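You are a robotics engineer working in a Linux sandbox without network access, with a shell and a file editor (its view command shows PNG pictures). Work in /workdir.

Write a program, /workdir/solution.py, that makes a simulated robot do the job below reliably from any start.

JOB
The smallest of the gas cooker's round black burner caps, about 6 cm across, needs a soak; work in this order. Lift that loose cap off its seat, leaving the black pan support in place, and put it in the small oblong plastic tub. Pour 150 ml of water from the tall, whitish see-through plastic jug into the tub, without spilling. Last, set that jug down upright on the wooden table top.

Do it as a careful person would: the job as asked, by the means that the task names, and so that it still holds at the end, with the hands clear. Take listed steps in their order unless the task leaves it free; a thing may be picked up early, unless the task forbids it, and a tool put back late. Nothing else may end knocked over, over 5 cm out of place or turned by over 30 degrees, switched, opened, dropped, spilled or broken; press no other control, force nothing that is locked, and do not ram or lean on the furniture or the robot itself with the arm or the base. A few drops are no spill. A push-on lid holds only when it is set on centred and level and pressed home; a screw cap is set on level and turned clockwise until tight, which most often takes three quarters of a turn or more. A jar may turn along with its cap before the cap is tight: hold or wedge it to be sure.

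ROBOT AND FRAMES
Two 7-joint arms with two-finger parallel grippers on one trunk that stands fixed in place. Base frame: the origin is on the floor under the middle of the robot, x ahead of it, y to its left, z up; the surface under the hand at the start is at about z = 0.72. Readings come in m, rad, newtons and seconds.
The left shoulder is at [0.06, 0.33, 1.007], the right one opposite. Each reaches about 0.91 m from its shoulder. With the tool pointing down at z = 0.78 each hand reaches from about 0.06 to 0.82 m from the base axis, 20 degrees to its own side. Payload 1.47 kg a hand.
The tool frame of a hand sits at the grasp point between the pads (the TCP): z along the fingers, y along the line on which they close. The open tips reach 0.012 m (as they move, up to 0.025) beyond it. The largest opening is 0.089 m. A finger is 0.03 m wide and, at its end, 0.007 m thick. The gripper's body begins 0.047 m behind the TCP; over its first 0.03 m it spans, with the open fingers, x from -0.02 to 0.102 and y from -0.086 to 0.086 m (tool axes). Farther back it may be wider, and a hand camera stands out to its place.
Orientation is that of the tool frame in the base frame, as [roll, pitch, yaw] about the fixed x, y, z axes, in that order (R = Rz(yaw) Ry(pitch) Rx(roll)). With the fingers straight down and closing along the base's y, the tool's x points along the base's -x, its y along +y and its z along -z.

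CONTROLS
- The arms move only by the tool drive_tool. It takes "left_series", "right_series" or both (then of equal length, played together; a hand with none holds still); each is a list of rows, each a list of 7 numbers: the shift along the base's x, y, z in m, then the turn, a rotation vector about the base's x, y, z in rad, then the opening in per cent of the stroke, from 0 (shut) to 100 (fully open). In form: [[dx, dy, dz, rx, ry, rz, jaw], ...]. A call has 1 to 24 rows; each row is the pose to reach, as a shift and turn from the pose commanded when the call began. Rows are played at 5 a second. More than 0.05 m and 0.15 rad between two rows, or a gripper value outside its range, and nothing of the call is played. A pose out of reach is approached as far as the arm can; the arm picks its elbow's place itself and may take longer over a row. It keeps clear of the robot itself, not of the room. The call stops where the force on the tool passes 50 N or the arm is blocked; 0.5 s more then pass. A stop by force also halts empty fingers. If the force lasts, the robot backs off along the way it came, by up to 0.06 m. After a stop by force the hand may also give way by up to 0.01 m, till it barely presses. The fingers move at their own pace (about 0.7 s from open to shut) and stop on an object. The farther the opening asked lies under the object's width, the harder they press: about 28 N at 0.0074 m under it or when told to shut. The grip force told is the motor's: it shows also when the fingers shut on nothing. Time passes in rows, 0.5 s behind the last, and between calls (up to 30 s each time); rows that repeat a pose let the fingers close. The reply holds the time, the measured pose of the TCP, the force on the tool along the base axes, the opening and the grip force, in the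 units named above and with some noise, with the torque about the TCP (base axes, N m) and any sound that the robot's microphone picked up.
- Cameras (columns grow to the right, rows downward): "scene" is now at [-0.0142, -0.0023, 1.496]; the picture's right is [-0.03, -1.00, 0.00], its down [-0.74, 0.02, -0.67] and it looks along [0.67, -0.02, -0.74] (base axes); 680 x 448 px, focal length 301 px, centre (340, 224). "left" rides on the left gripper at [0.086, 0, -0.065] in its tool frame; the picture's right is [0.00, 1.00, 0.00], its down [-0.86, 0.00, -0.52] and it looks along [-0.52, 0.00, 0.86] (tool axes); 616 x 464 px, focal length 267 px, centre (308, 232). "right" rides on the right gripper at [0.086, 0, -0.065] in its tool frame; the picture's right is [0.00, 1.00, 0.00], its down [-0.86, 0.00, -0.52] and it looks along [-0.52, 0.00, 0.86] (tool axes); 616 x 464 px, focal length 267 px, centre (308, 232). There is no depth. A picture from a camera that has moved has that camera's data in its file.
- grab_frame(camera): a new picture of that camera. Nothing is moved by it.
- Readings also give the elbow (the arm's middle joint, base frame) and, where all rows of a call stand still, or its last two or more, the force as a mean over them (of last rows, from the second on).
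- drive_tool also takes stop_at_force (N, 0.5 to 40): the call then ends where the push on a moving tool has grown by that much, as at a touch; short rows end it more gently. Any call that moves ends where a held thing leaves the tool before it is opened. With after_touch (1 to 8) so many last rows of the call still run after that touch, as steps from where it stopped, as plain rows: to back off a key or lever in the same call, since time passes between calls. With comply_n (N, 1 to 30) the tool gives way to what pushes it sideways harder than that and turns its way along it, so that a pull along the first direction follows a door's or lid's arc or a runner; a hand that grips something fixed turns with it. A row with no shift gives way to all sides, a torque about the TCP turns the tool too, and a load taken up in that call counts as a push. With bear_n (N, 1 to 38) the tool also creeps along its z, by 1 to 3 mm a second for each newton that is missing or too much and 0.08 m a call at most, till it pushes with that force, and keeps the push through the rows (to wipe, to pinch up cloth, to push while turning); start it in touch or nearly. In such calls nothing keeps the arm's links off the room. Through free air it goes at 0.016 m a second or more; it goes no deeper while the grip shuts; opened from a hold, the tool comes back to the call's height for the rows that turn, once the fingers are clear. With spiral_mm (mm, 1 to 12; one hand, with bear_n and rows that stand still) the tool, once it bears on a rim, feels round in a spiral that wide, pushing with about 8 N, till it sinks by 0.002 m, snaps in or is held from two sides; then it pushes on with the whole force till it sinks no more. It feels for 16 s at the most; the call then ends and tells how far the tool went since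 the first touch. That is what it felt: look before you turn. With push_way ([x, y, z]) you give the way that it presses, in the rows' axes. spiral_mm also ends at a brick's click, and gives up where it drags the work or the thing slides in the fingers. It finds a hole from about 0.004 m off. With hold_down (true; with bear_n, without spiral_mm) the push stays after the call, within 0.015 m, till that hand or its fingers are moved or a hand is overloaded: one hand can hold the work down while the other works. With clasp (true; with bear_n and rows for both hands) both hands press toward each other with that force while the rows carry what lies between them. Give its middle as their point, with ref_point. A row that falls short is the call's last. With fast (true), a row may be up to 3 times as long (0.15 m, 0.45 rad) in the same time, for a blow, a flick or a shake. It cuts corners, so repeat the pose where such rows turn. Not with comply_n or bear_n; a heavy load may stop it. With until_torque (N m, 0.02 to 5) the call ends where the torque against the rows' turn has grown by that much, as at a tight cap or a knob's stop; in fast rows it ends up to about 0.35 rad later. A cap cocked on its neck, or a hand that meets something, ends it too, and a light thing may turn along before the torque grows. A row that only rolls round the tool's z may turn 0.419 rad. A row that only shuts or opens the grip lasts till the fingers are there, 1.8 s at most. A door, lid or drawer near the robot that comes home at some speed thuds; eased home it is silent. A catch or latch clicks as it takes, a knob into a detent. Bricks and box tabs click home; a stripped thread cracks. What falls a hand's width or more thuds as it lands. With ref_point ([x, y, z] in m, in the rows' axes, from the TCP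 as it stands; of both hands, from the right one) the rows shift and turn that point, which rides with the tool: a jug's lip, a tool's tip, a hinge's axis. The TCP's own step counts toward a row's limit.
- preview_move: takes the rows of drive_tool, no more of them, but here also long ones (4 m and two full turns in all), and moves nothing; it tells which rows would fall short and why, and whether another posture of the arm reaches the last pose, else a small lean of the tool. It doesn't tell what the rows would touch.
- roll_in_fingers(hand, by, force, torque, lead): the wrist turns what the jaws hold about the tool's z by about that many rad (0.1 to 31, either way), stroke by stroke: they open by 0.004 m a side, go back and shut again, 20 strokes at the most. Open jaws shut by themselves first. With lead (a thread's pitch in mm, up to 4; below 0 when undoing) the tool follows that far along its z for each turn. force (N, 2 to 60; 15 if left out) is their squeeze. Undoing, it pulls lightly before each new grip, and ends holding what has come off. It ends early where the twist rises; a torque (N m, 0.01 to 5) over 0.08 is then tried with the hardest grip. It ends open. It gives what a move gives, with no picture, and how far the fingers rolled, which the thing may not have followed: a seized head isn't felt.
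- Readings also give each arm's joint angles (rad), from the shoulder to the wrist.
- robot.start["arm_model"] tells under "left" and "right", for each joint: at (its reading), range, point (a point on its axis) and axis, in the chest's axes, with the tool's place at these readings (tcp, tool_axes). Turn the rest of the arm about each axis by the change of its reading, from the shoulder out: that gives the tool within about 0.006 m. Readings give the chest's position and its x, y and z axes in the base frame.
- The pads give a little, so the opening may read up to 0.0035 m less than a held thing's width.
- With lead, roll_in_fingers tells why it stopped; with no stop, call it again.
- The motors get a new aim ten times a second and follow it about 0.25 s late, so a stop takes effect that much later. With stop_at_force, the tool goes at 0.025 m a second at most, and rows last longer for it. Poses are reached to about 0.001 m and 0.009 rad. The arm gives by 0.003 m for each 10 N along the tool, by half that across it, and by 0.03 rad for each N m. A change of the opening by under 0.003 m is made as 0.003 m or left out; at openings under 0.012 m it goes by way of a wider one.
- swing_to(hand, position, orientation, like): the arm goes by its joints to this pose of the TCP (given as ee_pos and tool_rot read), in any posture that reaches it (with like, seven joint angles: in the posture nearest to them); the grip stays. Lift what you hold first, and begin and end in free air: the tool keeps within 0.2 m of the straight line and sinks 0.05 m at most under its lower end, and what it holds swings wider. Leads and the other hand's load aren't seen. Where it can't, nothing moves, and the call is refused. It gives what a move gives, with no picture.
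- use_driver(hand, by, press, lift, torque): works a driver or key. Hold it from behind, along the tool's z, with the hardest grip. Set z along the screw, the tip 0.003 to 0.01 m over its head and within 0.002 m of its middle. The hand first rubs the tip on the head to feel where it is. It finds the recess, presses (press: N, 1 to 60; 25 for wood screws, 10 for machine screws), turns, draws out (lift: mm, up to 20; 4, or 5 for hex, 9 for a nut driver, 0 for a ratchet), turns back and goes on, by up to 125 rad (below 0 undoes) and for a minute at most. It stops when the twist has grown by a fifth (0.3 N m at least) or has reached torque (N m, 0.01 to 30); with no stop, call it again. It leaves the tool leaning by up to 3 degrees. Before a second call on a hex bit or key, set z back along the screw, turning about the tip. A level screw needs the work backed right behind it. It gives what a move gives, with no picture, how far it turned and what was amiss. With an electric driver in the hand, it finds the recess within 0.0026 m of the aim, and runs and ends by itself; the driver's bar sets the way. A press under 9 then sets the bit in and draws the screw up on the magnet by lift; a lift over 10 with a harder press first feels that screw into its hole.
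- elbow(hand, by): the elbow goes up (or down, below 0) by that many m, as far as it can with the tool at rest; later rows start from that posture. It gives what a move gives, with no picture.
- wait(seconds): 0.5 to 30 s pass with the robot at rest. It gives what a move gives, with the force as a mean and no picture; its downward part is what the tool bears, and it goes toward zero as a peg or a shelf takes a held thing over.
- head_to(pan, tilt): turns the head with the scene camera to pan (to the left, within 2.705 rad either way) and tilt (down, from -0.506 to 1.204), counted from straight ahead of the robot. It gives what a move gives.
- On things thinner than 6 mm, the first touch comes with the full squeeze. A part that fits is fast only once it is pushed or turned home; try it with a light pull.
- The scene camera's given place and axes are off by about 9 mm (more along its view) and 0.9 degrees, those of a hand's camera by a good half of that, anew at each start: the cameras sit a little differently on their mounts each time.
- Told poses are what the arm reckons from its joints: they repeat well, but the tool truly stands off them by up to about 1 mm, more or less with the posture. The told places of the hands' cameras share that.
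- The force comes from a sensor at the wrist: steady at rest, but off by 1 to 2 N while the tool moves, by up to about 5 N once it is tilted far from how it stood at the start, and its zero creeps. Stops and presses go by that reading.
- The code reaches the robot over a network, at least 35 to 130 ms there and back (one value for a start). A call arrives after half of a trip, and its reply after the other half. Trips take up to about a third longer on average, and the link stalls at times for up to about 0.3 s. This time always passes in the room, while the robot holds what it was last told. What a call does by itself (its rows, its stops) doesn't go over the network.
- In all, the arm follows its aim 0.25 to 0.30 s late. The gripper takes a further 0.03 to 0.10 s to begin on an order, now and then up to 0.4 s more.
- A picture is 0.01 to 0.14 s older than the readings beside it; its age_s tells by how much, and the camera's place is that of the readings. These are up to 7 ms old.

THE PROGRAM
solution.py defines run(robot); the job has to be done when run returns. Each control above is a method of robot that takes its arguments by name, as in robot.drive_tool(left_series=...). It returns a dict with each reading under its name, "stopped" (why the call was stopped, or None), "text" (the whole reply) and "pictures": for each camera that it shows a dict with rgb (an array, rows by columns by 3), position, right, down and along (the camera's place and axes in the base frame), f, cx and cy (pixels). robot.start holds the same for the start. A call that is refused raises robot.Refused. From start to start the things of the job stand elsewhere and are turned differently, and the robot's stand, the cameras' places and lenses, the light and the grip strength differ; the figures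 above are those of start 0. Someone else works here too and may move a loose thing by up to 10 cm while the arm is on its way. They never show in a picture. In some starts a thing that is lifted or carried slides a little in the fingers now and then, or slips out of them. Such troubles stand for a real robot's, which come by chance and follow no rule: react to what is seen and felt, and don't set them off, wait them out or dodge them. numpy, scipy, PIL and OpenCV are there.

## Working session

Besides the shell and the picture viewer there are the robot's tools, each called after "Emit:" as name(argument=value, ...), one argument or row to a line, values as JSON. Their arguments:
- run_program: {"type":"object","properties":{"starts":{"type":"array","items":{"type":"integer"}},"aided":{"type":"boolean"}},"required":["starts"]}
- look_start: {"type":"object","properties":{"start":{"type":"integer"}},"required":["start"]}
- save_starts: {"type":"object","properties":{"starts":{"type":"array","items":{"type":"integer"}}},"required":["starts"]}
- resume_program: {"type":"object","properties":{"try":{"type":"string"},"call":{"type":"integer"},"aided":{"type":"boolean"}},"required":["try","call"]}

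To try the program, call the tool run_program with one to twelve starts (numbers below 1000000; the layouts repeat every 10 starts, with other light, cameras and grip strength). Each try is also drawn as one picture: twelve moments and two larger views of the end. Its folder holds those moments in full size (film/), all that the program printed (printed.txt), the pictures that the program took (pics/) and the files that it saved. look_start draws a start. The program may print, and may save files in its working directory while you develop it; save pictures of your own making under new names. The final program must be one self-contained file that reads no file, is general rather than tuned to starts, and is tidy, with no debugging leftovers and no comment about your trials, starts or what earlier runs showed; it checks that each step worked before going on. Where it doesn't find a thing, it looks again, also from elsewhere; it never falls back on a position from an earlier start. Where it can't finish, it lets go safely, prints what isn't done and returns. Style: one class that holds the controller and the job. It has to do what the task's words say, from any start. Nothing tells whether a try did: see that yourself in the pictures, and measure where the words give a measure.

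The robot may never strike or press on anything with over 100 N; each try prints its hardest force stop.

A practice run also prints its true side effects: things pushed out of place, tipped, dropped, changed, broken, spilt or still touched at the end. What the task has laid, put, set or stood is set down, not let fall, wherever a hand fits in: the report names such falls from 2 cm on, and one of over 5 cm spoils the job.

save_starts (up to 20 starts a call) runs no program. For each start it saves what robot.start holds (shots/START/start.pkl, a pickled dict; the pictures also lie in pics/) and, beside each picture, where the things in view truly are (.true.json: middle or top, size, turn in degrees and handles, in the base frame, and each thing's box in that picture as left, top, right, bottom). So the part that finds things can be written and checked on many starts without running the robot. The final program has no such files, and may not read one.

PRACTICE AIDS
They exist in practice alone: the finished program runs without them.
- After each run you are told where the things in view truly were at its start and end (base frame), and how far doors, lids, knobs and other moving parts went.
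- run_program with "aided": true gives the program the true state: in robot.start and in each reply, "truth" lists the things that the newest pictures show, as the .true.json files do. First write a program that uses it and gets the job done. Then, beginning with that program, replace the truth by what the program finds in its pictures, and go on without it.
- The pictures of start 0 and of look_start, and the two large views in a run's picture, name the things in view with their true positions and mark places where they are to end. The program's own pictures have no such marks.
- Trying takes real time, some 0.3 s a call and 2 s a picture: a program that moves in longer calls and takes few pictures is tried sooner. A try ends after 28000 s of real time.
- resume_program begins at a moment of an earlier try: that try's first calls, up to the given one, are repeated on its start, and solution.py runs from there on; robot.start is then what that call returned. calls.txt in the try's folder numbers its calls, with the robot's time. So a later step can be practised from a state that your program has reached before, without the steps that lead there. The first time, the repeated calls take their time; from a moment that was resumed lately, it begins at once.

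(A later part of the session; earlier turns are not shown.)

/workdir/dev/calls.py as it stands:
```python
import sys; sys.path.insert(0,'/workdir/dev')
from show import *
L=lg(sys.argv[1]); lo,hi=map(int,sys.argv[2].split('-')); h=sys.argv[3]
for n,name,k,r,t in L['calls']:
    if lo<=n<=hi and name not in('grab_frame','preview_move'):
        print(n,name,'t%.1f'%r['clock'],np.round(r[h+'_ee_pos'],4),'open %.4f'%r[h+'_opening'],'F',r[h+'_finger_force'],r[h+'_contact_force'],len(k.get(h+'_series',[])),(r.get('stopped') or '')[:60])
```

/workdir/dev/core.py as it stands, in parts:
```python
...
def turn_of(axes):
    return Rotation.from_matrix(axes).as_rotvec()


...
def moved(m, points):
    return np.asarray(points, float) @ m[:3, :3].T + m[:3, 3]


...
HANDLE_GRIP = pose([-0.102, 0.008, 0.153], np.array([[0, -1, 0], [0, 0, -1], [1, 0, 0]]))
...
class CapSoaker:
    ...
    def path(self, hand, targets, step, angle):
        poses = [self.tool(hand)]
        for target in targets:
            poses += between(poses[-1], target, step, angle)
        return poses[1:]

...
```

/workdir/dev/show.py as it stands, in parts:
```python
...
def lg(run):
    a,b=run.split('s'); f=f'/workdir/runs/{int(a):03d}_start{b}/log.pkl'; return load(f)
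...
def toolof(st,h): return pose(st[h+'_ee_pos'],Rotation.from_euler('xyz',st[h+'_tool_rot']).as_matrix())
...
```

View /workdir/runs/013_start39/film.png

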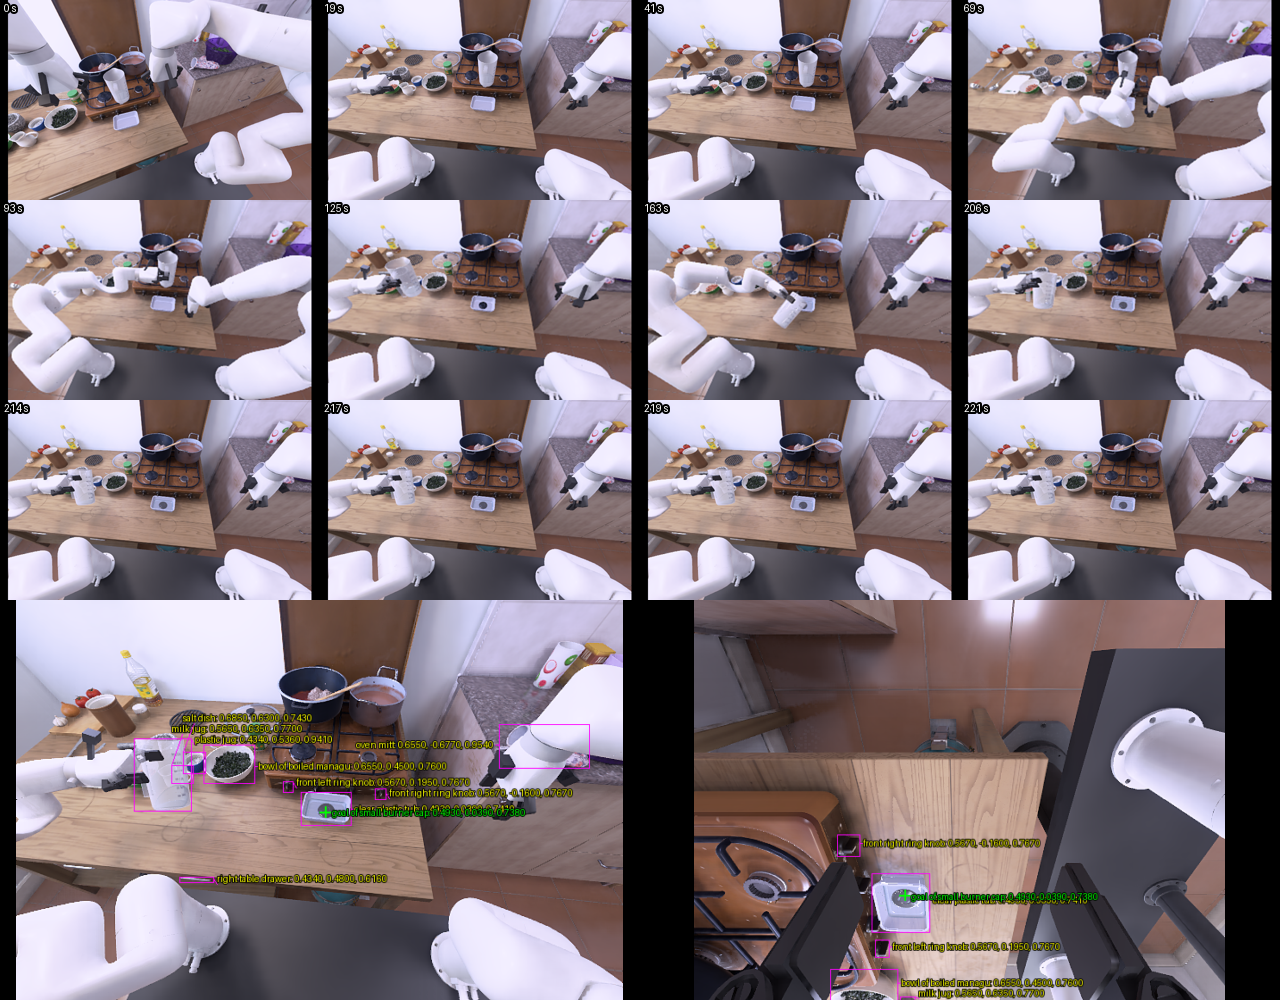

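View /workdir/runs/013_start32/film.png

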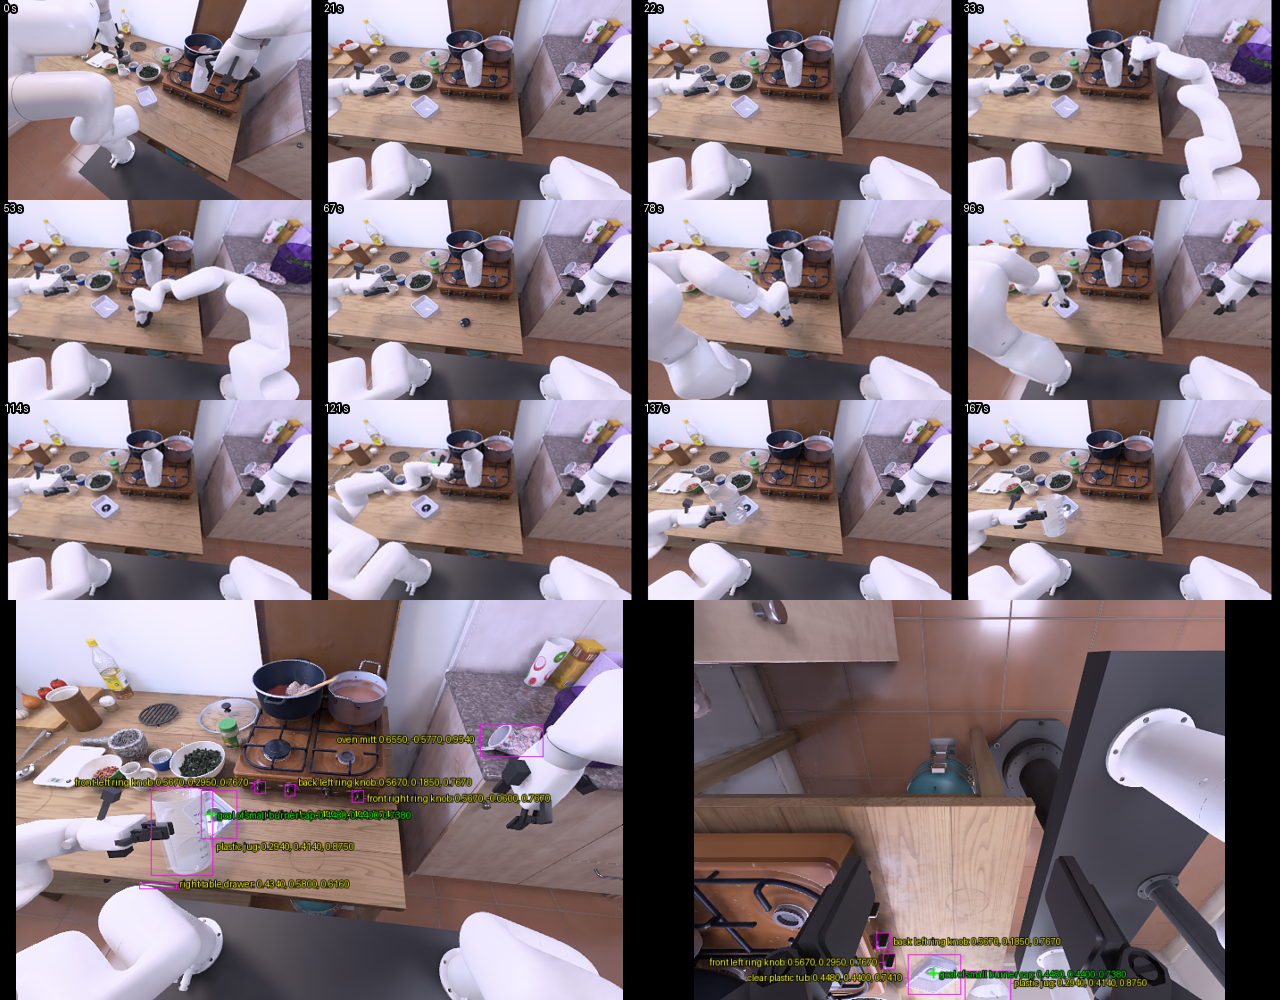

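```bash
cd /workdir && free -m; cat /sys/fs/cgroup/memory.max /sys/fs/cgroup/memory.peak 2>/dev/null; cat /sys/fs/cgroup/memory.events 2>/dev/null; cat > dev/jh.py <<'EOF'
import sys; sys.path.insert(0,'/workdir/dev')
from show import *
L=lg(sys.argv[1])
calls={c[0]:c for c in L['calls']}
for e in L['events']:
    if e[0]=='fit' and e[1]=='jug' and len(e[2])==1 and e[2][0].endswith('left'):
        v=[v for v in L['views'] if v['id']==e[2][0]][0]
        if v['jug_in_hand'] is None: continue
        tool=toolof(v['state'],'left'); m=HANDLE_GRIP@np.linalg.inv(tool)@e[3][0]
        t=v['truth'].get('plastic jug')
        print(v['id'],'handle',((moved(m,HANDLE_GRIP[:3,3])-HANDLE_GRIP[:3,3])*1000).round(1),'rpy',np.degrees(turn_of(m[:3,:3])).round(1),'share %.2f'%e[3][1],'open %.4f'%v['state']['left_opening'],'F %.1f'%v['state']['left_finger_force'],'centre err',((moved(e[3][0],[0,0,.106])-t['centre'])*1000).round(1),t['tilt'])
if len(sys.argv)>2:
  lo,hi=map(int,sys.argv[2].split('-'))
  for n in range(lo,hi+1):
    c=calls[n]; s=c[3]
    if 'left_opening' in s: print(n,c[1],'%.1f'%s['clock'],s['left_ee_pos'],'open',s['left_opening'],s['left_finger_force'],s['left_contact_force'],s['left_torque'],s.get('stopped'))
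EOF
python3 dev/jh.py 13s39 75-153; python3 dev/jh.py 13s37
```

```text
               total        used        free      shared  buff/cache   available
Mem:            3984         358        3254          13         596        3626
Swap:              0           0           0
79_left handle [0.5 1.  1. ] rpy [ 0.2  2.1 -0.8] share 0.85 open 0.0156 F 27.8 centre err [16.9 -1.6 -1.1] 2
105_left handle [ 1.  10.2 -1.6] rpy [ 1.2  2.1 -5.8] share 0.94 open 0.0156 F 27.9 centre err [ 12.8 -10.7  -1.5] 8
110_left handle [ 1.2 10.7 -1.2] rpy [ 1.4  2.1 -6.2] share 0.96 open 0.0153 F 27.9 centre err [11.2 -8.6 -9.6] 34
113_left handle [ 1.2 10.7 -1.3] rpy [ 1.4  1.8 -6.2] share 0.95 open 0.0156 F 27.0 centre err [  5.2  -4.3 -15.6] 67
120_left handle [ 1.2 10.7 -1.2] rpy [ 1.4  1.9 -6.2] share 0.97 open 0.0153 F 28.1 centre err [10.6 -9.5 -9.9] 35
127_left handle [ 1.4 13.2 -1.5] rpy [ 1.   1.7 -6.9] share 0.89 open 0.0153 F 28.1 centre err [  3.   -4.7 -16.2] 72
134_left handle [ 1.3 13.6 -1.3] rpy [ 1.1  1.9 -7. ] share 0.94 open 0.0153 F 27.5 centre err [10.9 -9.4 -9.2] 35
137_left handle [ 1.7 16.7 -1.6] rpy [ 0.9  1.8 -8.9] share 0.90 open 0.0153 F 27.7 centre err [  3.9  -4.6 -15.8] 72
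144_left handle [ 2.1 23.  -1.2] rpy [  4.2   2.6 -12.6] share 0.92 open 0.0190 F 23.3 centre err [  9.6 -10.9 -10.7] 36
75 drive_tool 93.2 [0.5346, 0.0324, 0.9837] open 0.0309 0.1 [0.0, -0.1, 0.3] [0.05, 0.08, 0.05] None
76 drive_tool 94.2 [0.5337, 0.0328, 0.9839] open 0.016 28.0 [1.0, 0.5, 0.8] [0.04, -0.41, 0.12] None
77 drive_tool 96.3 [0.5336, 0.0321, 1.0235] open 0.0156 28.1 [0.1, -0.4, -4.8] [0.05, 0.54, 0.03] None
78 wait 98.3 [0.5336, 0.0321, 1.0233] open 0.0156 27.8 [0.1, -0.4, -4.8] [0.05, 0.54, 0.02] None
80 drive_tool 101.4 [0.45, 0.2857, 1.0318] open 0.0156 27.9 [-0.1, 0.4, -4.8] [0.0, 0.51, 0.05] None
81 drive_tool 104.3 [0.3813, 0.4913, 1.0361] open 0.0156 27.9 [0.0, 0.0, -4.3] [0.0, 0.52, 0.04] None
82 drive_tool 105.3 [0.3813, 0.4915, 1.0362] open 0.0156 27.6 [-0.1, -0.2, -4.2] [0.02, 0.52, 0.05] None
83 drive_tool 107.5 [0.3813, 0.4915, 1.0362] open 0.0156 27.5 [-0.1, 0.1, -4.4] [0.0, 0.51, 0.04] None
84 drive_tool 109.1 [0.3813, 0.4915, 1.0361] open 0.0156 27.9 [-0.1, -0.1, -4.4] [-0.01, 0.51, 0.06] None
85 drive_tool 111.3 [0.3813, 0.4915, 1.0361] open 0.0156 27.5 [0.1, -0.2, -4.7] [-0.04, 0.51, 0.02] None
88 drive_tool 112.8 [0.3813, 0.4915, 1.0362] open 0.0156 27.9 [0.1, -0.3, -4.6] [-0.04, 0.5, 0.03] None
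89 drive_tool 114.4 [0.3813, 0.4915, 1.0361] open 0.0156 28.2 [-0.1, -0.1, -4.7] [-0.04, 0.5, 0.04] None
90 drive_tool 117.0 [0.3813, 0.4915, 1.0361] open 0.0156 28.1 [-0.1, -0.2, -4.6] [-0.03, 0.5, 0.03] None
91 drive_tool 118.3 [0.3813, 0.4915, 1.0362] open 0.0156 28.1 [-0.1, -0.3, -4.7] [-0.05, 0.5, 0.04] stopped in row 4 (right hand): the force on the tool changed by as much as was asked; the commanded pose now lies on the row's line, as far along as the tool got
92 drive_tool 119.3 [0.3813, 0.4915, 1.0362] open 0.0156 27.8 [0.0, 0.0, -4.7] [-0.04, 0.51, 0.03] None
93 drive_tool 121.1 [0.3813, 0.4915, 1.0362] open 0.0156 27.7 [0.0, -0.2, -4.7] [-0.04, 0.5, 0.02] None
94 drive_tool 125.1 [0.3813, 0.4914, 1.0361] open 0.0156 27.1 [0.0, -0.2, -4.6] [-0.03, 0.51, 0.03] None
95 drive_tool 126.2 [0.3813, 0.4915, 1.0362] open 0.0156 27.8 [-0.1, -0.1, -4.6] [-0.04, 0.49, 0.04] None
96 swing_to 131.8 [0.3813, 0.4915, 1.0362] open 0.0156 27.6 [-0.2, 0.1, -4.6] [-0.03, 0.49, 0.03] None
103 drive_tool 134.9 [0.3451, 0.2844, 1.0363] open 0.0156 28.0 [0.1, -0.1, -5.0] [0.1, 0.47, 0.02] None
104 drive_tool 137.5 [0.3211, 0.1452, 0.9651] open 0.0156 27.9 [0.1, -0.3, -4.8] [0.25, 0.41, 0.0] None
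108 drive_tool 139.9 [0.3313, 0.1491, 0.9646] open 0.0153 27.7 [0.0, -0.4, -4.9] [0.1, 0.22, 0.01] None
109 wait 142.0 [0.3315, 0.1492, 0.9646] open 0.0153 27.9 [-0.2, -0.3, -5.0] [0.08, 0.21, 0.06] None
112 drive_tool 144.5 [0.3829, 0.113, 0.9382] open 0.0156 27.0 [-0.1, -0.2, -4.7] [-0.07, -0.08, 0.06] None
116 drive_tool 148.6 [0.4055, 0.0976, 0.9419] open 0.0156 27.8 [0.1, -0.1, -4.5] [-0.12, -0.09, 0.02] None
117 wait 152.9 [0.4054, 0.0976, 0.942] open 0.0156 27.7 [0.1, -0.2, -3.8] [-0.09, -0.07, 0.02] None
118 drive_tool 155.6 [0.3324, 0.1507, 0.9639] open 0.0153 28.1 [0.3, 0.0, -3.6] [0.1, 0.15, 0.03] None
119 wait 157.7 [0.3321, 0.1506, 0.9647] open 0.0153 28.1 [0.4, -0.4, -3.6] [0.1, 0.17, -0.02] None
126 drive_tool 162.6 [0.392, 0.1062, 0.9336] open 0.0153 28.1 [0.1, -0.3, -3.9] [-0.1, -0.02, 0.02] None
130 drive_tool 169.5 [0.4046, 0.094, 0.9422] open 0.0153 27.7 [0.1, -0.5, -3.8] [-0.11, -0.06, 0.0] None
131 wait 172.0 [0.4045, 0.0941, 0.9422] open 0.0153 27.5 [0.2, -0.6, -3.8] [-0.11, -0.05, -0.02] None
132 drive_tool 174.8 [0.3304, 0.1468, 0.9641] open 0.0153 28.4 [0.1, -0.3, -3.7] [0.05, 0.17, 0.02] None
133 wait 179.3 [0.3304, 0.1467, 0.9645] open 0.0153 27.5 [0.2, -0.3, -3.4] [0.1, 0.16, 0.01] None
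136 drive_tool 182.8 [0.3923, 0.1026, 0.9336] open 0.0153 27.7 [0.5, -0.7, -3.5] [-0.08, -0.03, -0.04] None
140 drive_tool 186.8 [0.4043, 0.0921, 0.9426] open 0.0153 27.7 [0.0, -0.3, -3.5] [-0.08, -0.08, 0.02] None
141 wait 188.3 [0.4043, 0.0922, 0.9426] open 0.0153 28.3 [0.1, -0.3, -3.4] [-0.08, -0.09, 0.01] None
142 drive_tool 191.1 [0.3301, 0.1455, 0.9646] open 0.0173 25.6 [-0.1, -0.6, -3.2] [0.09, 0.15, 0.03] None
143 wait 193.3 [0.33, 0.1453, 0.964] open 0.019 23.3 [0.2, -0.5, -3.0] [0.11, 0.14, 0.0] None
146 drive_tool 198.8 [0.3303, 0.1452, 0.9902] open 0.0054 25.7 [-0.2, -0.3, -3.3] [0.18, 0.3, 0.06] None
148 drive_tool 202.2 [0.297, 0.2421, 0.9468] open 0.0054 26.0 [0.0, 0.0, -2.9] [0.2, 0.35, 0.05] None
149 drive_tool 203.4 [0.2968, 0.2421, 0.9461] open 0.0309 0.0 [0.4, -0.6, -2.9] [-0.02, 0.16, -0.02] None
150 drive_tool 206.0 [0.3824, 0.4928, 1.0373] open 0.0313 0.6 [-0.2, -0.5, -3.1] [-0.05, 0.15, 0.06] None
151 drive_tool 210.5 [0.3825, 0.4926, 1.0365] open 0.0887 0.0 [-0.3, -0.3, -3.3] [-0.13, 0.24, 0.08] None
152 swing_to 211.5 [0.3818, 0.492, 1.036] open 0.0887 0.0 [-0.2, -0.2, -3.2] [-0.14, 0.25, 0.04] None
46_left handle [ 0.  -0.7 -1.9] rpy [-0.9  1.6  0.5] share 0.83 open 0.0157 F 27.8 centre err [16.9 -1.8  0.2] 2
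71_left handle [ 0.3  3.5 -1.9] rpy [-1.   1.6 -2.9] share 0.91 open 0.0157 F 28.1 centre err [ 11.8 -12.1  -1.7] 8
76_left handle [ 0.7  7.3 -1.7] rpy [-0.1  1.4 -5.9] share 0.92 open 0.0157 F 27.9 centre err [  9.9 -11.7  -8.5] 35
79_left handle [ 0.9  7.  -1.8] rpy [-0.1  1.2 -5.9] share 0.88 open 0.0157 F 27.9 centre err [  5.4  -6.4 -15.1] 65
86_left handle [ 0.7  7.4 -1.7] rpy [-0.   1.3 -5.9] share 0.91 open 0.0157 F 28.1 centre err [  9.8 -10.9  -8.8] 35
89_left handle [ 0.9  7.  -1.7] rpy [-0.2  1.2 -5.9] share 0.87 open 0.0157 F 27.6 centre err [  4.8  -6.1 -16.3] 70
95_left handle [ 0.4  9.6 -1.4] rpy [-1.8  1.4 -5.7] share 0.90 open 0.0152 F 28.2 centre err [ 10.3 -10.6  -8.7] 35
98_left handle [ 0.8  8.5 -2. ] rpy [-2.1  1.1 -5.5] share 0.84 open 0.0157 F 27.9 centre err [  4.7  -5.4 -16. ] 70
104_left handle [ 0.4  9.7 -1.3] rpy [-1.8  1.4 -5.7] share 0.91 open 0.0152 F 27.9 centre err [ 10.3 -10.1  -8.7] 36
107_left handle [ 0.8  8.5 -2. ] rpy [-2.1  1.1 -5.5] share 0.85 open 0.0157 F 27.6 centre err [  4.7  -5.4 -16.1] 70
113_left handle [ 0.4  9.7 -1.3] rpy [-1.8  1.4 -5.7] share 0.89 open 0.0152 F 27.7 centre err [ 10.7 -10.   -8.1] 35
120_left handle [ 0.8  8.2 -2.3] rpy [-2.2  1.4 -5.3] share 0.87 open 0.0157 F 28.1 centre err [16.7 -6.9  0.8] 0
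```

```bash
cd /workdir && python3 dev/show.py dev/m.png 3 1 13s39:79,105,120,137,144,155
```

```text
(no output)
```

View /workdir/dev/m.png

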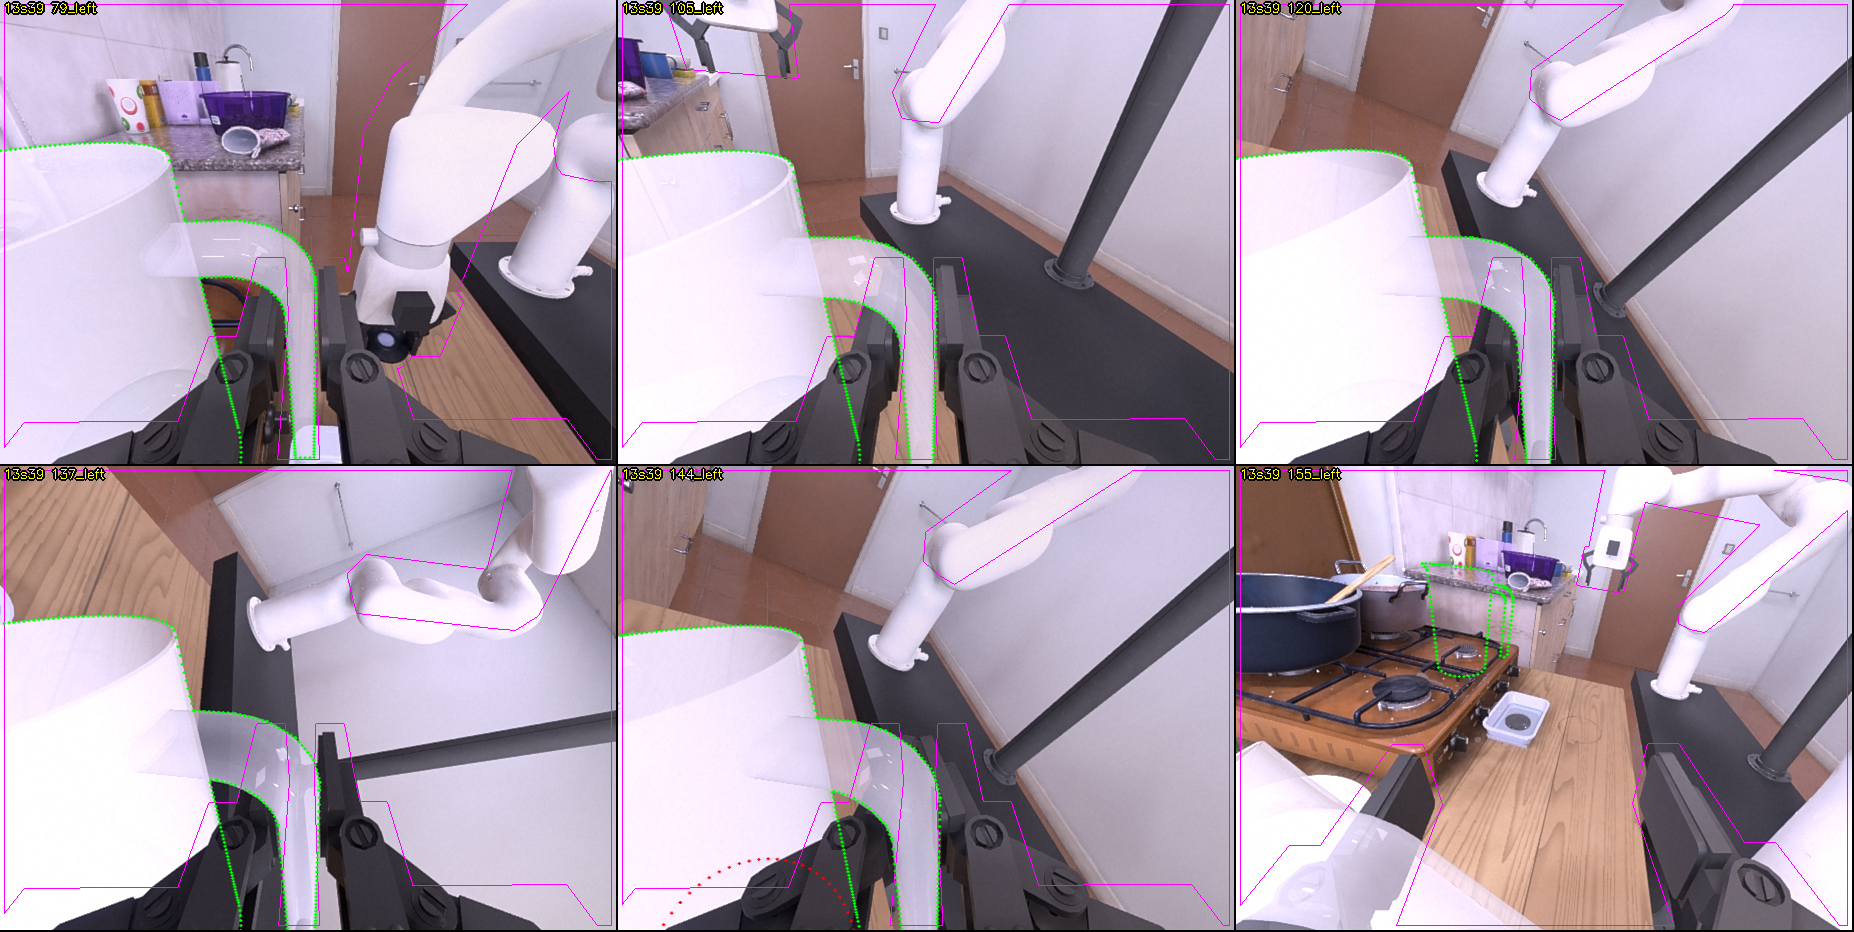

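```bash
cd /workdir && for r in 13s30 13s31 13s33 13s34 13s35 13s36 13s38 10s3 9s4 9s5 9s6 9s7 9s8 9s9; do echo == $r; python3 dev/jh.py $r | cut -c1-70 | sed -n '1p;2p;$p'; done; grep -n "watch_jug\|> carry_jug\|> tip_to\|take_jug" runs/013_start37/dev.txt | cut -c1-120
```

```text
== 13s30
64_left handle [0.5 0.7 0.1] rpy [-0.3  1.8 -0.4] share 0.97 open 0.01
70_left handle [0.5 1.4 0.5] rpy [ 0.   1.9 -0.8] share 0.88 open 0.01
103_left handle [ 0.4  0.5 -0. ] rpy [-0.2  1.7 -0.1] share 0.88 open 
== 13s31
63_left handle [ 0.2  0.  -1.3] rpy [-0.6  1.7  0.5] share 0.99 open 0
69_left handle [ 0.2  0.6 -1.1] rpy [-0.4  1.8  0.2] share 0.99 open 0
110_left handle [ 0.  -0.4 -1.6] rpy [-0.7  1.5  0.9] share 0.89 open 
== 13s33
64_left handle [0.5 1.5 0.1] rpy [ 0.1  2.1 -0.5] share 0.95 open 0.01
70_left handle [0.6 2.3 0.6] rpy [ 0.4  2.2 -1. ] share 0.89 open 0.01
107_left handle [ 0.4  1.3 -0.1] rpy [ 0.1  2.  -0.3] share 0.94 open 
== 13s34
46_left handle [0.3 0.6 0.6] rpy [-0.2  1.8 -0.3] share 0.99 open 0.01
72_left handle [0.2 1.  1. ] rpy [ 0.   2.  -0.4] share 0.98 open 0.01
104_left handle [0.2 1.  0.8] rpy [-0.   1.8 -0.3] share 0.98 open 0.0
== 13s35
63_left handle [0.7 1.2 1. ] rpy [-0.1  2.1 -0.6] share 0.96 open 0.01
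69_left handle [ 1.   6.3 -1.5] rpy [ 0.6  2.1 -3.2] share 0.90 open 0
111_left handle [ 1.5 12.1 -1.3] rpy [ 3.8  2.1 -7.4] share 0.93 open 
== 13s36
64_left handle [-0.  -0.9 -1.1] rpy [-0.4  1.3  0.7] share 0.95 open 0
69_left handle [ 0.   0.2 -0.6] rpy [0.1 1.4 0.2] share 0.89 open 0.01
101_left handle [ 0.   0.2 -0.7] rpy [0.2 1.2 0.2] share 0.91 open 0.0
== 13s38
64_left handle [0.4 0.3 0.1] rpy [-0.   1.9  0.1] share 0.96 open 0.01
70_left handle [ 0.8  8.  -1.6] rpy [-0.1  1.8 -3.9] share 0.86 open 0
111_left handle [ 1.  16.8 -1.8] rpy [-1.3  1.8 -5. ] share 0.89 open 
== 10s3
60_left handle [ 0.4  0.8 -0.6] rpy [0.2 1.7 0.2] share 0.85 open 0.01
66_left handle [ 0.5  1.7 -0.1] rpy [ 0.4  1.8 -0.4] share 0.75 open 0
107_left handle [ 0.3  0.6 -0.7] rpy [0.2 1.5 0.4] share 0.79 open 0.0
== 9s4
46_left handle [ 0.3 -0.2 -0.6] rpy [-0.4  1.8  0.3] share 0.97 open 0
71_left handle [ 0.1  0.4 -0.2] rpy [-0.2  2.   0.3] share 0.98 open 0
103_left handle [ 0.1  0.6 -0.2] rpy [-0.2  1.9  0.2] share 0.94 open 
== 9s5
62_left handle [ 0.5  0.9 -0.5] rpy [-0.2  1.9 -0.3] share 0.99 open 0
68_left handle [ 0.5  1.7 -0.1] rpy [ 0.2  2.  -0.7] share 0.95 open 0
109_left handle [ 0.4  0.9 -0.6] rpy [-0.2  1.8 -0.1] share 0.89 open 
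== 9s6
46_left handle [ 0.1 -0.3 -0.9] rpy [-0.3  1.7  0.3] share 0.97 open 0
70_left handle [ 0.1  0.1 -0.6] rpy [-0.1  1.8  0.3] share 0.97 open 0
102_left handle [ 0.1  0.6 -0.5] rpy [ 0.1  1.6 -0.1] share 0.95 open 
== 9s7
46_left handle [ 0.3 -2.  -2.1] rpy [-0.6  1.3  1.4] share 0.82 open 0
70_left handle [ 0.1 -0.9 -1.4] rpy [-0.2  1.5  0.9] share 0.95 open 0
102_left handle [ 0.1 -1.1 -1.5] rpy [-0.3  1.3  1. ] share 0.97 open 
== 9s8
62_left handle [ 0.2  0.3 -0.8] rpy [0.  1.7 0.1] share 0.98 open 0.01
68_left handle [ 0.2  1.4 -0.2] rpy [ 0.4  1.8 -0.5] share 0.85 open 0
117_left handle [ 0.1  0.3 -0.9] rpy [-0.   1.7  0.2] share 0.84 open 
== 9s9
46_left handle [ 0.3  0.4 -0.2] rpy [-0.5  1.8  0.2] share 0.89 open 0
71_left handle [0.1 0.7 0.1] rpy [-0.4  2.   0.3] share 0.94 open 0.01
103_left handle [ 0.2  0.7 -0. ] rpy [-0.5  1.9  0.3] share 0.93 open 
258:[  41.7] > take_jug call 32
273:[  60.7] > watch_jug call 45
275:[  60.7] < watch_jug  in hand (-0.0044 -0.0024 -0.0047 y0.5 t1.7)
276:[  60.7] < take_jug  END volume 410.1172273190622 opening 0.0157
277:[  60.7] > carry_jug call 46 (0.4600 0.5000 0.8700 y11.5 t8.6)
312:[  88.5] > take_jug call 65
313:[  88.5] < take_jug  END volume 410.1172273190622 opening 0.0157
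323:[  88.5] > carry_jug call 68 (0.3828 0.1015 0.8000 y-40.0 t8.0)
326:[  94.7] > watch_jug call 70
328:[  94.7] < watch_jug  in hand (-0.0046 -0.0044 -0.0045 y-2.9 t1.6)
337:[  94.7] > tip_to call 73 0.6108652381980153
339:[  99.6] > watch_jug call 75
341:[  99.6] < watch_jug  in hand (-0.0044 -0.0030 -0.0041 y-5.9 t1.4)
345:[  99.6] > tip_to call 77 1.1484344650827385
347:[ 102.3] > watch_jug call 78
349:[ 102.3] < watch_jug  in hand (-0.0037 -0.0035 -0.0039 y-5.9 t1.2)
357:[ 102.3] > tip_to call 81 1.3121378706607372
361:[ 110.6] > tip_to call 83 0.6108652381980153
363:[ 115.6] > watch_jug call 85
365:[ 115.6] < watch_jug  in hand (-0.0041 -0.0029 -0.0039 y-5.9 t1.3)
369:[ 115.6] > tip_to call 87 1.217675131596898
371:[ 118.6] > watch_jug call 88
373:[ 118.6] < watch_jug  in hand (-0.0037 -0.0037 -0.0038 y-5.9 t1.2)
381:[ 118.6] > tip_to call 91 1.3244727564171004
385:[ 126.2] > tip_to call 92 0.6108652381980153
387:[ 131.2] > watch_jug call 94
389:[ 131.2] < watch_jug  in hand (-0.0048 -0.0051 -0.0033 y-5.7 t1.3)
393:[ 131.2] > tip_to call 96 1.2267747048642625
395:[ 139.9] > watch_jug call 97
397:[ 139.9] < watch_jug  in hand (-0.0036 -0.0067 -0.0033 y-5.5 t1.0)
405:[ 139.9] > tip_to call 100 1.329614408105708
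409:[ 149.7] > tip_to call 101 0.6108652381980153
411:[ 154.7] > watch_jug call 103
413:[ 154.7] < watch_jug  in hand (-0.0048 -0.0050 -0.0032 y-5.7 t1.3)
417:[ 154.7] > tip_to call 105 1.232159452039001
419:[ 160.1] > watch_jug call 106
421:[ 160.1] < watch_jug  in hand (-0.0036 -0.0068 -0.0033 y-5.5 t1.0)
429:[ 160.1] > tip_to call 109 1.3293204669934393
433:[ 164.6] > tip_to call 110 0.6108652381980153
435:[ 169.8] > watch_jug call 112
437:[ 169.8] < watch_jug  in hand (-0.0048 -0.0051 -0.0032 y-5.7 t1.3)
444:[ 175.3] > carry_jug call 116 (0.4050 0.2050 0.7900 y-20.0 t-0.0)
453:[ 179.3] > watch_jug call 119
455:[ 179.3] < watch_jug  in hand (-0.0044 -0.0070 -0.0041 y-5.3 t1.3)
456:[ 179.3] > carry_jug call 120 (0.4050 0.2050 0.7320 y-20.0 t-0.0)
```

```bash
cd /workdir && sed -i "s/print(v\['id'\],'handle'/print(v['id'],'%.0fs'%v['clock'],'handle'/" dev/jh.py; for r in 13s35 13s38 13s37 13s39; do echo == $r; python3 dev/jh.py $r | awk '{$0=$0; print}' | sed 's/centre err.*\] / tilt /' | cut -c1-120; done; grep -n "STOPPED" runs/013_start3*/dev.txt | cut -c1-150; python3 - <<'EOF'
import sys; sys.path.insert(0,'/workdir/dev')
from show import *
for r in '13s30 13s31 13s33 13s34 13s35 13s36 13s37 13s38 13s39'.split():
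    L=lg(r); print(r,[ (c[0],c[3]['right_opening']) for c in L['calls'] if 'right_opening' in c[3] and c[3]['right_finger_force']>10][::3], max(c[3].get('left_finger_force',0) for c in L['calls']))
    for v in L['views']:
        t=v['truth'].get('small burner cap')
        if t and v['camera']=='right' and v['state']['right_finger_force']>10:
            tool=toolof(v['state'],'right'); print('    cap in hand',v['id'],(moved(np.linalg.inv(tool),t['centre'])*1000).round(1),t['tilt'])
EOF
```

```text
== 13s35
63_left 84s handle [0.7 1.2 1. ] rpy [-0.1  2.1 -0.6] share 0.96 open 0.0156 F 26.9  tilt 2
69_left 90s handle [ 1.   6.3 -1.5] rpy [ 0.6  2.1 -3.2] share 0.90 open 0.0156 F 27.2  tilt 8
74_left 95s handle [ 1.4 11.4 -1.2] rpy [ 3.3  2.  -6. ] share 0.84 open 0.0151 F 26.2  tilt 34
77_left 98s handle [ 1.4 11.5 -1.1] rpy [ 3.4  1.7 -6.1] share 0.98 open 0.0156 F 27.2  tilt 65
84_left 112s handle [ 1.4 11.5 -1. ] rpy [ 3.4  1.9 -6.1] share 0.83 open 0.0151 F 26.0  tilt 35
87_left 114s handle [ 1.4 11.4 -1.1] rpy [ 3.4  1.7 -6. ] share 0.98 open 0.0156 F 26.8  tilt 70
94_left 132s handle [ 1.4 11.6 -0.9] rpy [ 3.5  2.  -6.2] share 0.93 open 0.0151 F 27.4  tilt 35
97_left 138s handle [ 1.4 11.4 -1.1] rpy [ 3.3  1.7 -6. ] share 0.97 open 0.0156 F 27.6  tilt 71
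103_left 147s handle [ 1.4 11.5 -1. ] rpy [ 3.4  1.9 -6.1] share 0.81 open 0.0151 F 26.8  tilt 35
111_left 160s handle [ 1.5 12.1 -1.3] rpy [ 3.8  2.1 -7.4] share 0.93 open 0.0156 F 26.8  tilt 0
== 13s38
64_left 86s handle [0.4 0.3 0.1] rpy [-0.   1.9  0.1] share 0.96 open 0.0156 F 23.7  tilt 2
70_left 92s handle [ 0.8  8.  -1.6] rpy [-0.1  1.8 -3.9] share 0.86 open 0.0156 F 23.8  tilt 8
75_left 97s handle [ 0.8  8.2 -1.5] rpy [ 0.   1.6 -3.9] share 0.89 open 0.0156 F 23.9  tilt 35
78_left 100s handle [ 0.9  8.  -1.5] rpy [-0.1  1.4 -3.9] share 0.91 open 0.0156 F 24.1  tilt 67
85_left 113s handle [ 0.9  8.2 -1.5] rpy [ 0.   1.4 -4. ] share 0.90 open 0.0156 F 23.5  tilt 35
88_left 115s handle [ 0.9  8.1 -1.5] rpy [-0.1  1.3 -3.9] share 0.90 open 0.0156 F 24.4  tilt 71
94_left 128s handle [ 1.1 17.2 -1.6] rpy [-1.   1.5 -5.2] share 0.88 open 0.0152 F 23.6  tilt 35
97_left 132s handle [ 1.1 17.4 -1.5] rpy [-1.   1.4 -5.3] share 0.87 open 0.0152 F 23.7  tilt 72
103_left 144s handle [ 1.1 17.3 -1.5] rpy [-1.   1.5 -5.3] share 0.89 open 0.0152 F 24.1  tilt 35
111_left 161s handle [ 1.  16.8 -1.8] rpy [-1.3  1.8 -5. ] share 0.89 open 0.0152 F 23.7  tilt 0
== 13s37
46_left 61s handle [ 0.  -0.7 -1.9] rpy [-0.9  1.6  0.5] share 0.83 open 0.0157 F 27.8  tilt 2
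71_left 95s handle [ 0.3  3.5 -1.9] rpy [-1.   1.6 -2.9] share 0.91 open 0.0157 F 28.1  tilt 8
76_left 100s handle [ 0.7  7.3 -1.7] rpy [-0.1  1.4 -5.9] share 0.92 open 0.0157 F 27.9  tilt 35
79_left 102s handle [ 0.9  7.  -1.8] rpy [-0.1  1.2 -5.9] share 0.88 open 0.0157 F 27.9  tilt 65
86_left 116s handle [ 0.7  7.4 -1.7] rpy [-0.   1.3 -5.9] share 0.91 open 0.0157 F 28.1  tilt 35
89_left 119s handle [ 0.9  7.  -1.7] rpy [-0.2  1.2 -5.9] share 0.87 open 0.0157 F 27.6  tilt 70
95_left 131s handle [ 0.4  9.6 -1.4] rpy [-1.8  1.4 -5.7] share 0.90 open 0.0152 F 28.2  tilt 35
98_left 140s handle [ 0.8  8.5 -2. ] rpy [-2.1  1.1 -5.5] share 0.84 open 0.0157 F 27.9  tilt 70
104_left 155s handle [ 0.4  9.7 -1.3] rpy [-1.8  1.4 -5.7] share 0.91 open 0.0152 F 27.9  tilt 36
107_left 160s handle [ 0.8  8.5 -2. ] rpy [-2.1  1.1 -5.5] share 0.85 open 0.0157 F 27.6  tilt 70
113_left 170s handle [ 0.4  9.7 -1.3] rpy [-1.8  1.4 -5.7] share 0.89 open 0.0152 F 27.7  tilt 35
120_left 179s handle [ 0.8  8.2 -2.3] rpy [-2.2  1.4 -5.3] share 0.87 open 0.0157 F 28.1  tilt 0
== 13s39
79_left 98s handle [0.5 1.  1. ] rpy [ 0.2  2.1 -0.8] share 0.85 open 0.0156 F 27.8  tilt 2
105_left 138s handle [ 1.  10.2 -1.6] rpy [ 1.2  2.1 -5.8] share 0.94 open 0.0156 F 27.9  tilt 8
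110_left 142s handle [ 1.2 10.7 -1.2] rpy [ 1.4  2.1 -6.2] share 0.96 open 0.0153 F 27.9  tilt 34
113_left 144s handle [ 1.2 10.7 -1.3] rpy [ 1.4  1.8 -6.2] share 0.95 open 0.0156 F 27.0  tilt 67
120_left 158s handle [ 1.2 10.7 -1.2] rpy [ 1.4  1.9 -6.2] share 0.97 open 0.0153 F 28.1  tilt 35
127_left 163s handle [ 1.4 13.2 -1.5] rpy [ 1.   1.7 -6.9] share 0.89 open 0.0153 F 28.1  tilt 72
134_left 179s handle [ 1.3 13.6 -1.3] rpy [ 1.1  1.9 -7. ] share 0.94 open 0.0153 F 27.5  tilt 35
137_left 183s handle [ 1.7 16.7 -1.6] rpy [ 0.9  1.8 -8.9] share 0.90 open 0.0153 F 27.7  tilt 72
144_left 193s handle [ 2.1 23.  -1.2] rpy [  4.2   2.6 -12.6] share 0.92 open 0.0190 F 23.3  tilt 36
runs/013_start39/dev.txt:252:[  32.1] STOPPED 29 drive_tool stopped in row 6 (right hand): the held thing left the tool; the commanded pose is now the
13s30 [(28, 0.0637), (31, 0.0637), (35, 0.0637), (40, 0.0637)] 26.6
    cap in hand 38_right [-0.5 -0.9 10.4] 0
13s31 [(28, 0.0635), (31, 0.0635), (35, 0.0635), (40, 0.0635)] 28.5
    cap in hand 37_right [-0.6 -0.  10.7] 0
13s33 [(28, 0.0632), (31, 0.0632), (35, 0.0632), (40, 0.0632)] 25.7
    cap in hand 38_right [-1.2 -0.2 11.2] 0
13s34 [(28, 0.0636), (31, 0.0636), (38, 0.0636), (42, 0.0636), (45, 0.0636), (49, 0.0636), (52, 0.0636), (57, 0.0636)] 28.6
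    cap in hand 54_right [-1.4 -0.3 10.6] 0
13s35 [(28, 0.0636), (31, 0.0636), (35, 0.0636), (40, 0.0636)] 27.6
    cap in hand 37_right [-1.4  0.1 11.3] 0
13s36 [(28, 0.0636), (31, 0.0636), (35, 0.0636), (40, 0.0636)] 26.5
    cap in hand 38_right [-0.6 -0.2  7.6] 9
13s37 [(28, 0.0637), (31, 0.0637), (38, 0.0637), (42, 0.0637), (45, 0.0637), (49, 0.0637), (54, 0.0632), (57, 0.0632)] 28.4
    cap in hand 53_right [-1.6 -0.7 14.7] 0
13s38 [(28, 0.0633), (31, 0.0633), (35, 0.0633), (40, 0.0633)] 24.4
    cap in hand 38_right [-1.1  0.6 15.5] 0
13s39 [(28, 0.0636), (45, 0.0636), (48, 0.0636), (54, 0.0636), (60, 0.0636), (64, 0.0636), (69, 0.0636), (74, 0.0636), (77, 0.0636), (81, 0.0636), (84, 0.0636), (89, 0.0632)] 28.4
    cap in hand 87_right [-0.4 -0.2  9.7] 0
```

```bash
cd /workdir && python3 dev/calls.py 13s39 49-56 left | cut -c1-400; python3 - <<'EOF'
import sys; sys.path.insert(0,'/workdir/dev')
from show import *
L=lg('13s39')
for c in L['calls']:
    if 51<=c[0]<=54 and c[1]=='drive_tool':
        print(c[0],len(c[2]['left_series']),np.round(c[2]['left_series'][0],3),np.round(c[2]['left_series'][-1],3)); print(c[3]['text'][:700])
EOF
cat dev/snap.py; sed -n 290,345p runs/013_start39/dev.txt | grep -v search | cut -c1-170
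```

```text
51 drive_tool t65.5 [0.5733 0.2587 1.0436] open 0.0887 F 0.0 [-0.5, 0.1, -0.2] 9 
53 drive_tool t68.7 [ 0.5088 -0.0014  0.9966] open 0.0887 F 0.1 [0.0, 0.4, 0.4] 15 
54 drive_tool t69.5 [ 0.5091 -0.003   0.9957] open 0.0887 F 0.0 [-0.2, 0.4, 0.4] 4 
56 head_to t71.0 [ 0.509  -0.0032  0.9954] open 0.0887 F 0.1 [-0.2, 0.0, 0.2] 0 
51 9 [  0.024  -0.029   0.001   0.001  -0.019  -0.035 100.   ] [  0.192  -0.234   0.007   0.008  -0.149  -0.279 100.   ]
clock: 65.5
left_ee_pos: [0.5733, 0.2587, 1.0436]
left_tool_rot: [2.758, -1.569, -1.262]
left_contact_force: [-0.5, 0.1, -0.2]
left_torque: [-0.02, 0.08, 0.09]
left_opening: 0.0887
left_finger_force: 0.0
left_joint angles: [1.813, -1.223, -1.688, 1.813, 0.382, 1.216, -1.772]
left_elbow: [0.177, 0.587, 1.1011]
right_ee_pos: [0.4207, -0.1432, 0.7937]
right_tool_rot: [-3.138, 0.0, -1.578]
right_contact_force: [-0.1, -0.4, -0.5]
right_torque: [0.06, -0.01, 0.0]
right_opening: 0.0636
right_finger_force: 28.0
right_joint angles: [0.274, 0.115, 0.199, 2.48, -0.047, 0.546, 2.091]
right_elbow: [0.139, -0.2969, 1.2921]
left joints allow a turn about the tool's z of: [1.92, -5.236]
chest position: [0.0
53 15 [ -0.006  -0.023  -0.004  -0.     -0.      0.113 100.   ] [ -0.083  -0.327  -0.059  -0.001  -0.002   1.576 100.   ]
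clock: 68.7
left_ee_pos: [0.5088, -0.0014, 0.9966]
left_tool_rot: [-1.728, -1.569, -1.804]
left_contact_force: [0.0, 0.4, 0.4]
left_torque: [0.0, 0.13, -0.01]
left_opening: 0.0887
left_finger_force: 0.1
left_joint angles: [2.908, -2.016, -1.356, 2.382, -0.22, -1.656, -2.035]
left_elbow: [0.3339, 0.342, 0.891]
left hand out of reach, approached as far as the arm can: row 12 (row 12: joint 2, 6 at its end (1 is at the shoulder); short by 0.02 m and 0.087 rad)
right_ee_pos: [0.4208, -0.1434, 0.7936]
right_tool_rot: [-3.138, 0.0, -1.578]
right_contact_force: [0.2, -0.4, -0.6]
right_torque: [0.06, 0.04, 0.0]
right_opening: 0.0636
right_finger_force: 27.9
right_joint angles: [0.274, 0.115, 0.199, 
54 4 [ -0.006  -0.022  -0.004  -0.001   0.      0.107 100.   ] [ -0.018  -0.067  -0.012  -0.002   0.      0.321 100.   ]
clock: 69.5
left_ee_pos: [0.5091, -0.003, 0.9957]
left_tool_rot: [-1.647, -1.567, -1.887]
left_contact_force: [-0.2, 0.4, 0.4]
left_torque: [0.01, 0.16, -0.04]
left_opening: 0.0887
left_finger_force: 0.0
left_joint angles: [2.913, -2.016, -1.36, 2.375, -0.223, -1.655, -2.033]
left_elbow: [0.334, 0.3412, 0.891]
left hand out of reach, approached as far as the arm can: row 1 (row 1: joint 2, 6 at its end (1 is at the shoulder); short by 0.022 m and 0.105 rad)
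right_ee_pos: [0.4208, -0.1429, 0.7936]
right_tool_rot: [-3.138, 0.0, -1.578]
right_contact_force: [0.2, -0.3, -0.6]
right_torque: [0.04, 0.04, 0.01]
right_opening: 0.0636
right_finger_force: 27.4
right_joint angles: [0.276, 0.115, 0.199,
# snap.py run call > dev/s.py : state of the controller at that call
from show import *; import base64, zlib
L=lg(sys.argv[1]); n=int(sys.argv[2])
if 'snaps' in L: d=pickle.loads([s for s in L['snaps'] if s[0]<=n][-1][2])
else:
    v=[v for v in L['views'] if int(v['id'].split('_')[0])<=n][-1]
    d=dict(mount=L['mount'],tub=v['tub'],jug_in_hand=v['jug_in_hand'],jaw=dict(left=0.,right=100.))
d['room_map']=L['room']
print('\n_SNAP = %r'%base64.b64encode(zlib.compress(pickle.dumps(d))).decode())
[  47.5]    fit cap ['40_right'] (0.6982 -0.1146 0.8185 y61.5 t20.2) share 0.50
[  47.5]    fit cap ['40_right'] (0.6982 -0.1153 0.8199 y43.6 t19.1) share 0.50
[  47.5]    fit cap ['40_right'] (0.7004 -0.1119 0.8239 y-59.7 t11.3) share 0.75
[  47.5]    fit cap ['40_right'] (0.7004 -0.1119 0.8239 y-78.8 t10.3) share 0.73
[  47.5]    fit cap ['40_right'] (0.6989 -0.1136 0.8174 y80.1 t17.7) share 0.48
```

```bash
cd /workdir && awk '$0 ~ /^\[ +6[2-9]\.|^\[ +7[0-4]/' runs/013_start39/dev.txt | cut -c1-170 | head -40; python3 dev/show.py dev/m.png 3 1 13s39:52,55,66
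```

```text
[  62.7] < close_on_cap  (0.7001 -0.1125 0.8261 y-0.0 t-0.0) cap [ 0.421 -0.144  0.784] y138.0 t0 tub [0.493  tool [ 0.4205 -0.1433  0.7936]
[  62.7] < take_cap  L[ 0.95 -1.14 -1.66  2.06  0.35  1.58 -1.7 ] R[ 0.27  0.12  0.2   2.48 -0.05  0.55  2.09]
[  62.7] > deliver_cap call 48
[  62.7] > bring_cap call 48 (0.4909 0.0366 0.7205 y-22.2 t-180.0)
[  62.7]    sight jug 49_scene (0.6378 0.0247 0.8310 y0.8 t0.0)
[  62.7] > clear_jug_from call 49 right
[  62.7] > take_jug call 49
[  62.7] > park call 49 left
[  62.7] < park  L[ 0.95 -1.14 -1.66  2.06  0.35  1.58 -1.7 ] R[ 0.27  0.12  0.2   2.48 -0.05  0.55  2.09]
[  62.7]    sight jug 50_scene (0.6379 0.0249 0.8310 y-4.4 t0.0)
[  65.5]    search jug (0.6379 0.0222 0.8310 y-4.4 t0.0) score 0.94
[  65.5]    search jug (0.6366 0.0236 0.8323 y85.6 t-0.0) score 0.94
[  65.5]    fit jug ['52_left'] (0.6354 0.0242 0.8317 y86.0 t0.0) share 0.89
[  69.5] ! take_jug RuntimeError('the left hand fell short of its aim') L[ 2.91 -2.02 -1.36  2.38 -0.22 -1.66 -2.03] R[ 0.28  0.12  0.2   2.48 -0.05  0.55  2.09]
[  69.5] ! clear_jug_from RuntimeError('the left hand fell short of its aim') L[ 2.91 -2.02 -1.36  2.38 -0.22 -1.66 -2.03] R[ 0.28  0.12  0.2   2.48 -0.05  0.55  2.09]
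[  69.5] ! bring_cap RuntimeError('the left hand fell short of its aim') L[ 2.91 -2.02 -1.36  2.38 -0.22 -1.66 -2.03] R[ 0.28  0.12  0.2   2.48 -0.05  0.55  2.09]
[  69.5] ! deliver_cap RuntimeError('the left hand fell short of its aim') L[ 2.91 -2.02 -1.36  2.38 -0.22 -1.66 -2.03] R[ 0.28  0.12  0.2   2.48 -0.05  0.55  2.09]
[  69.5] ! cap_into_tub RuntimeError('the left hand fell short of its aim') L[ 2.91 -2.02 -1.36  2.38 -0.22 -1.66 -2.03] R[ 0.28  0.12  0.2   2.48 -0.05  0.55  2.09]
[  69.5] > cap_into_tub call 54
[  69.5] > deliver_cap call 54
[  69.5] > bring_cap call 54 (0.4909 0.0366 0.7205 y-22.2 t-180.0)
[  74.1] > clear_jug_from call 61 right
[  74.1] > take_jug call 61
[  74.1] > park call 61 left
```

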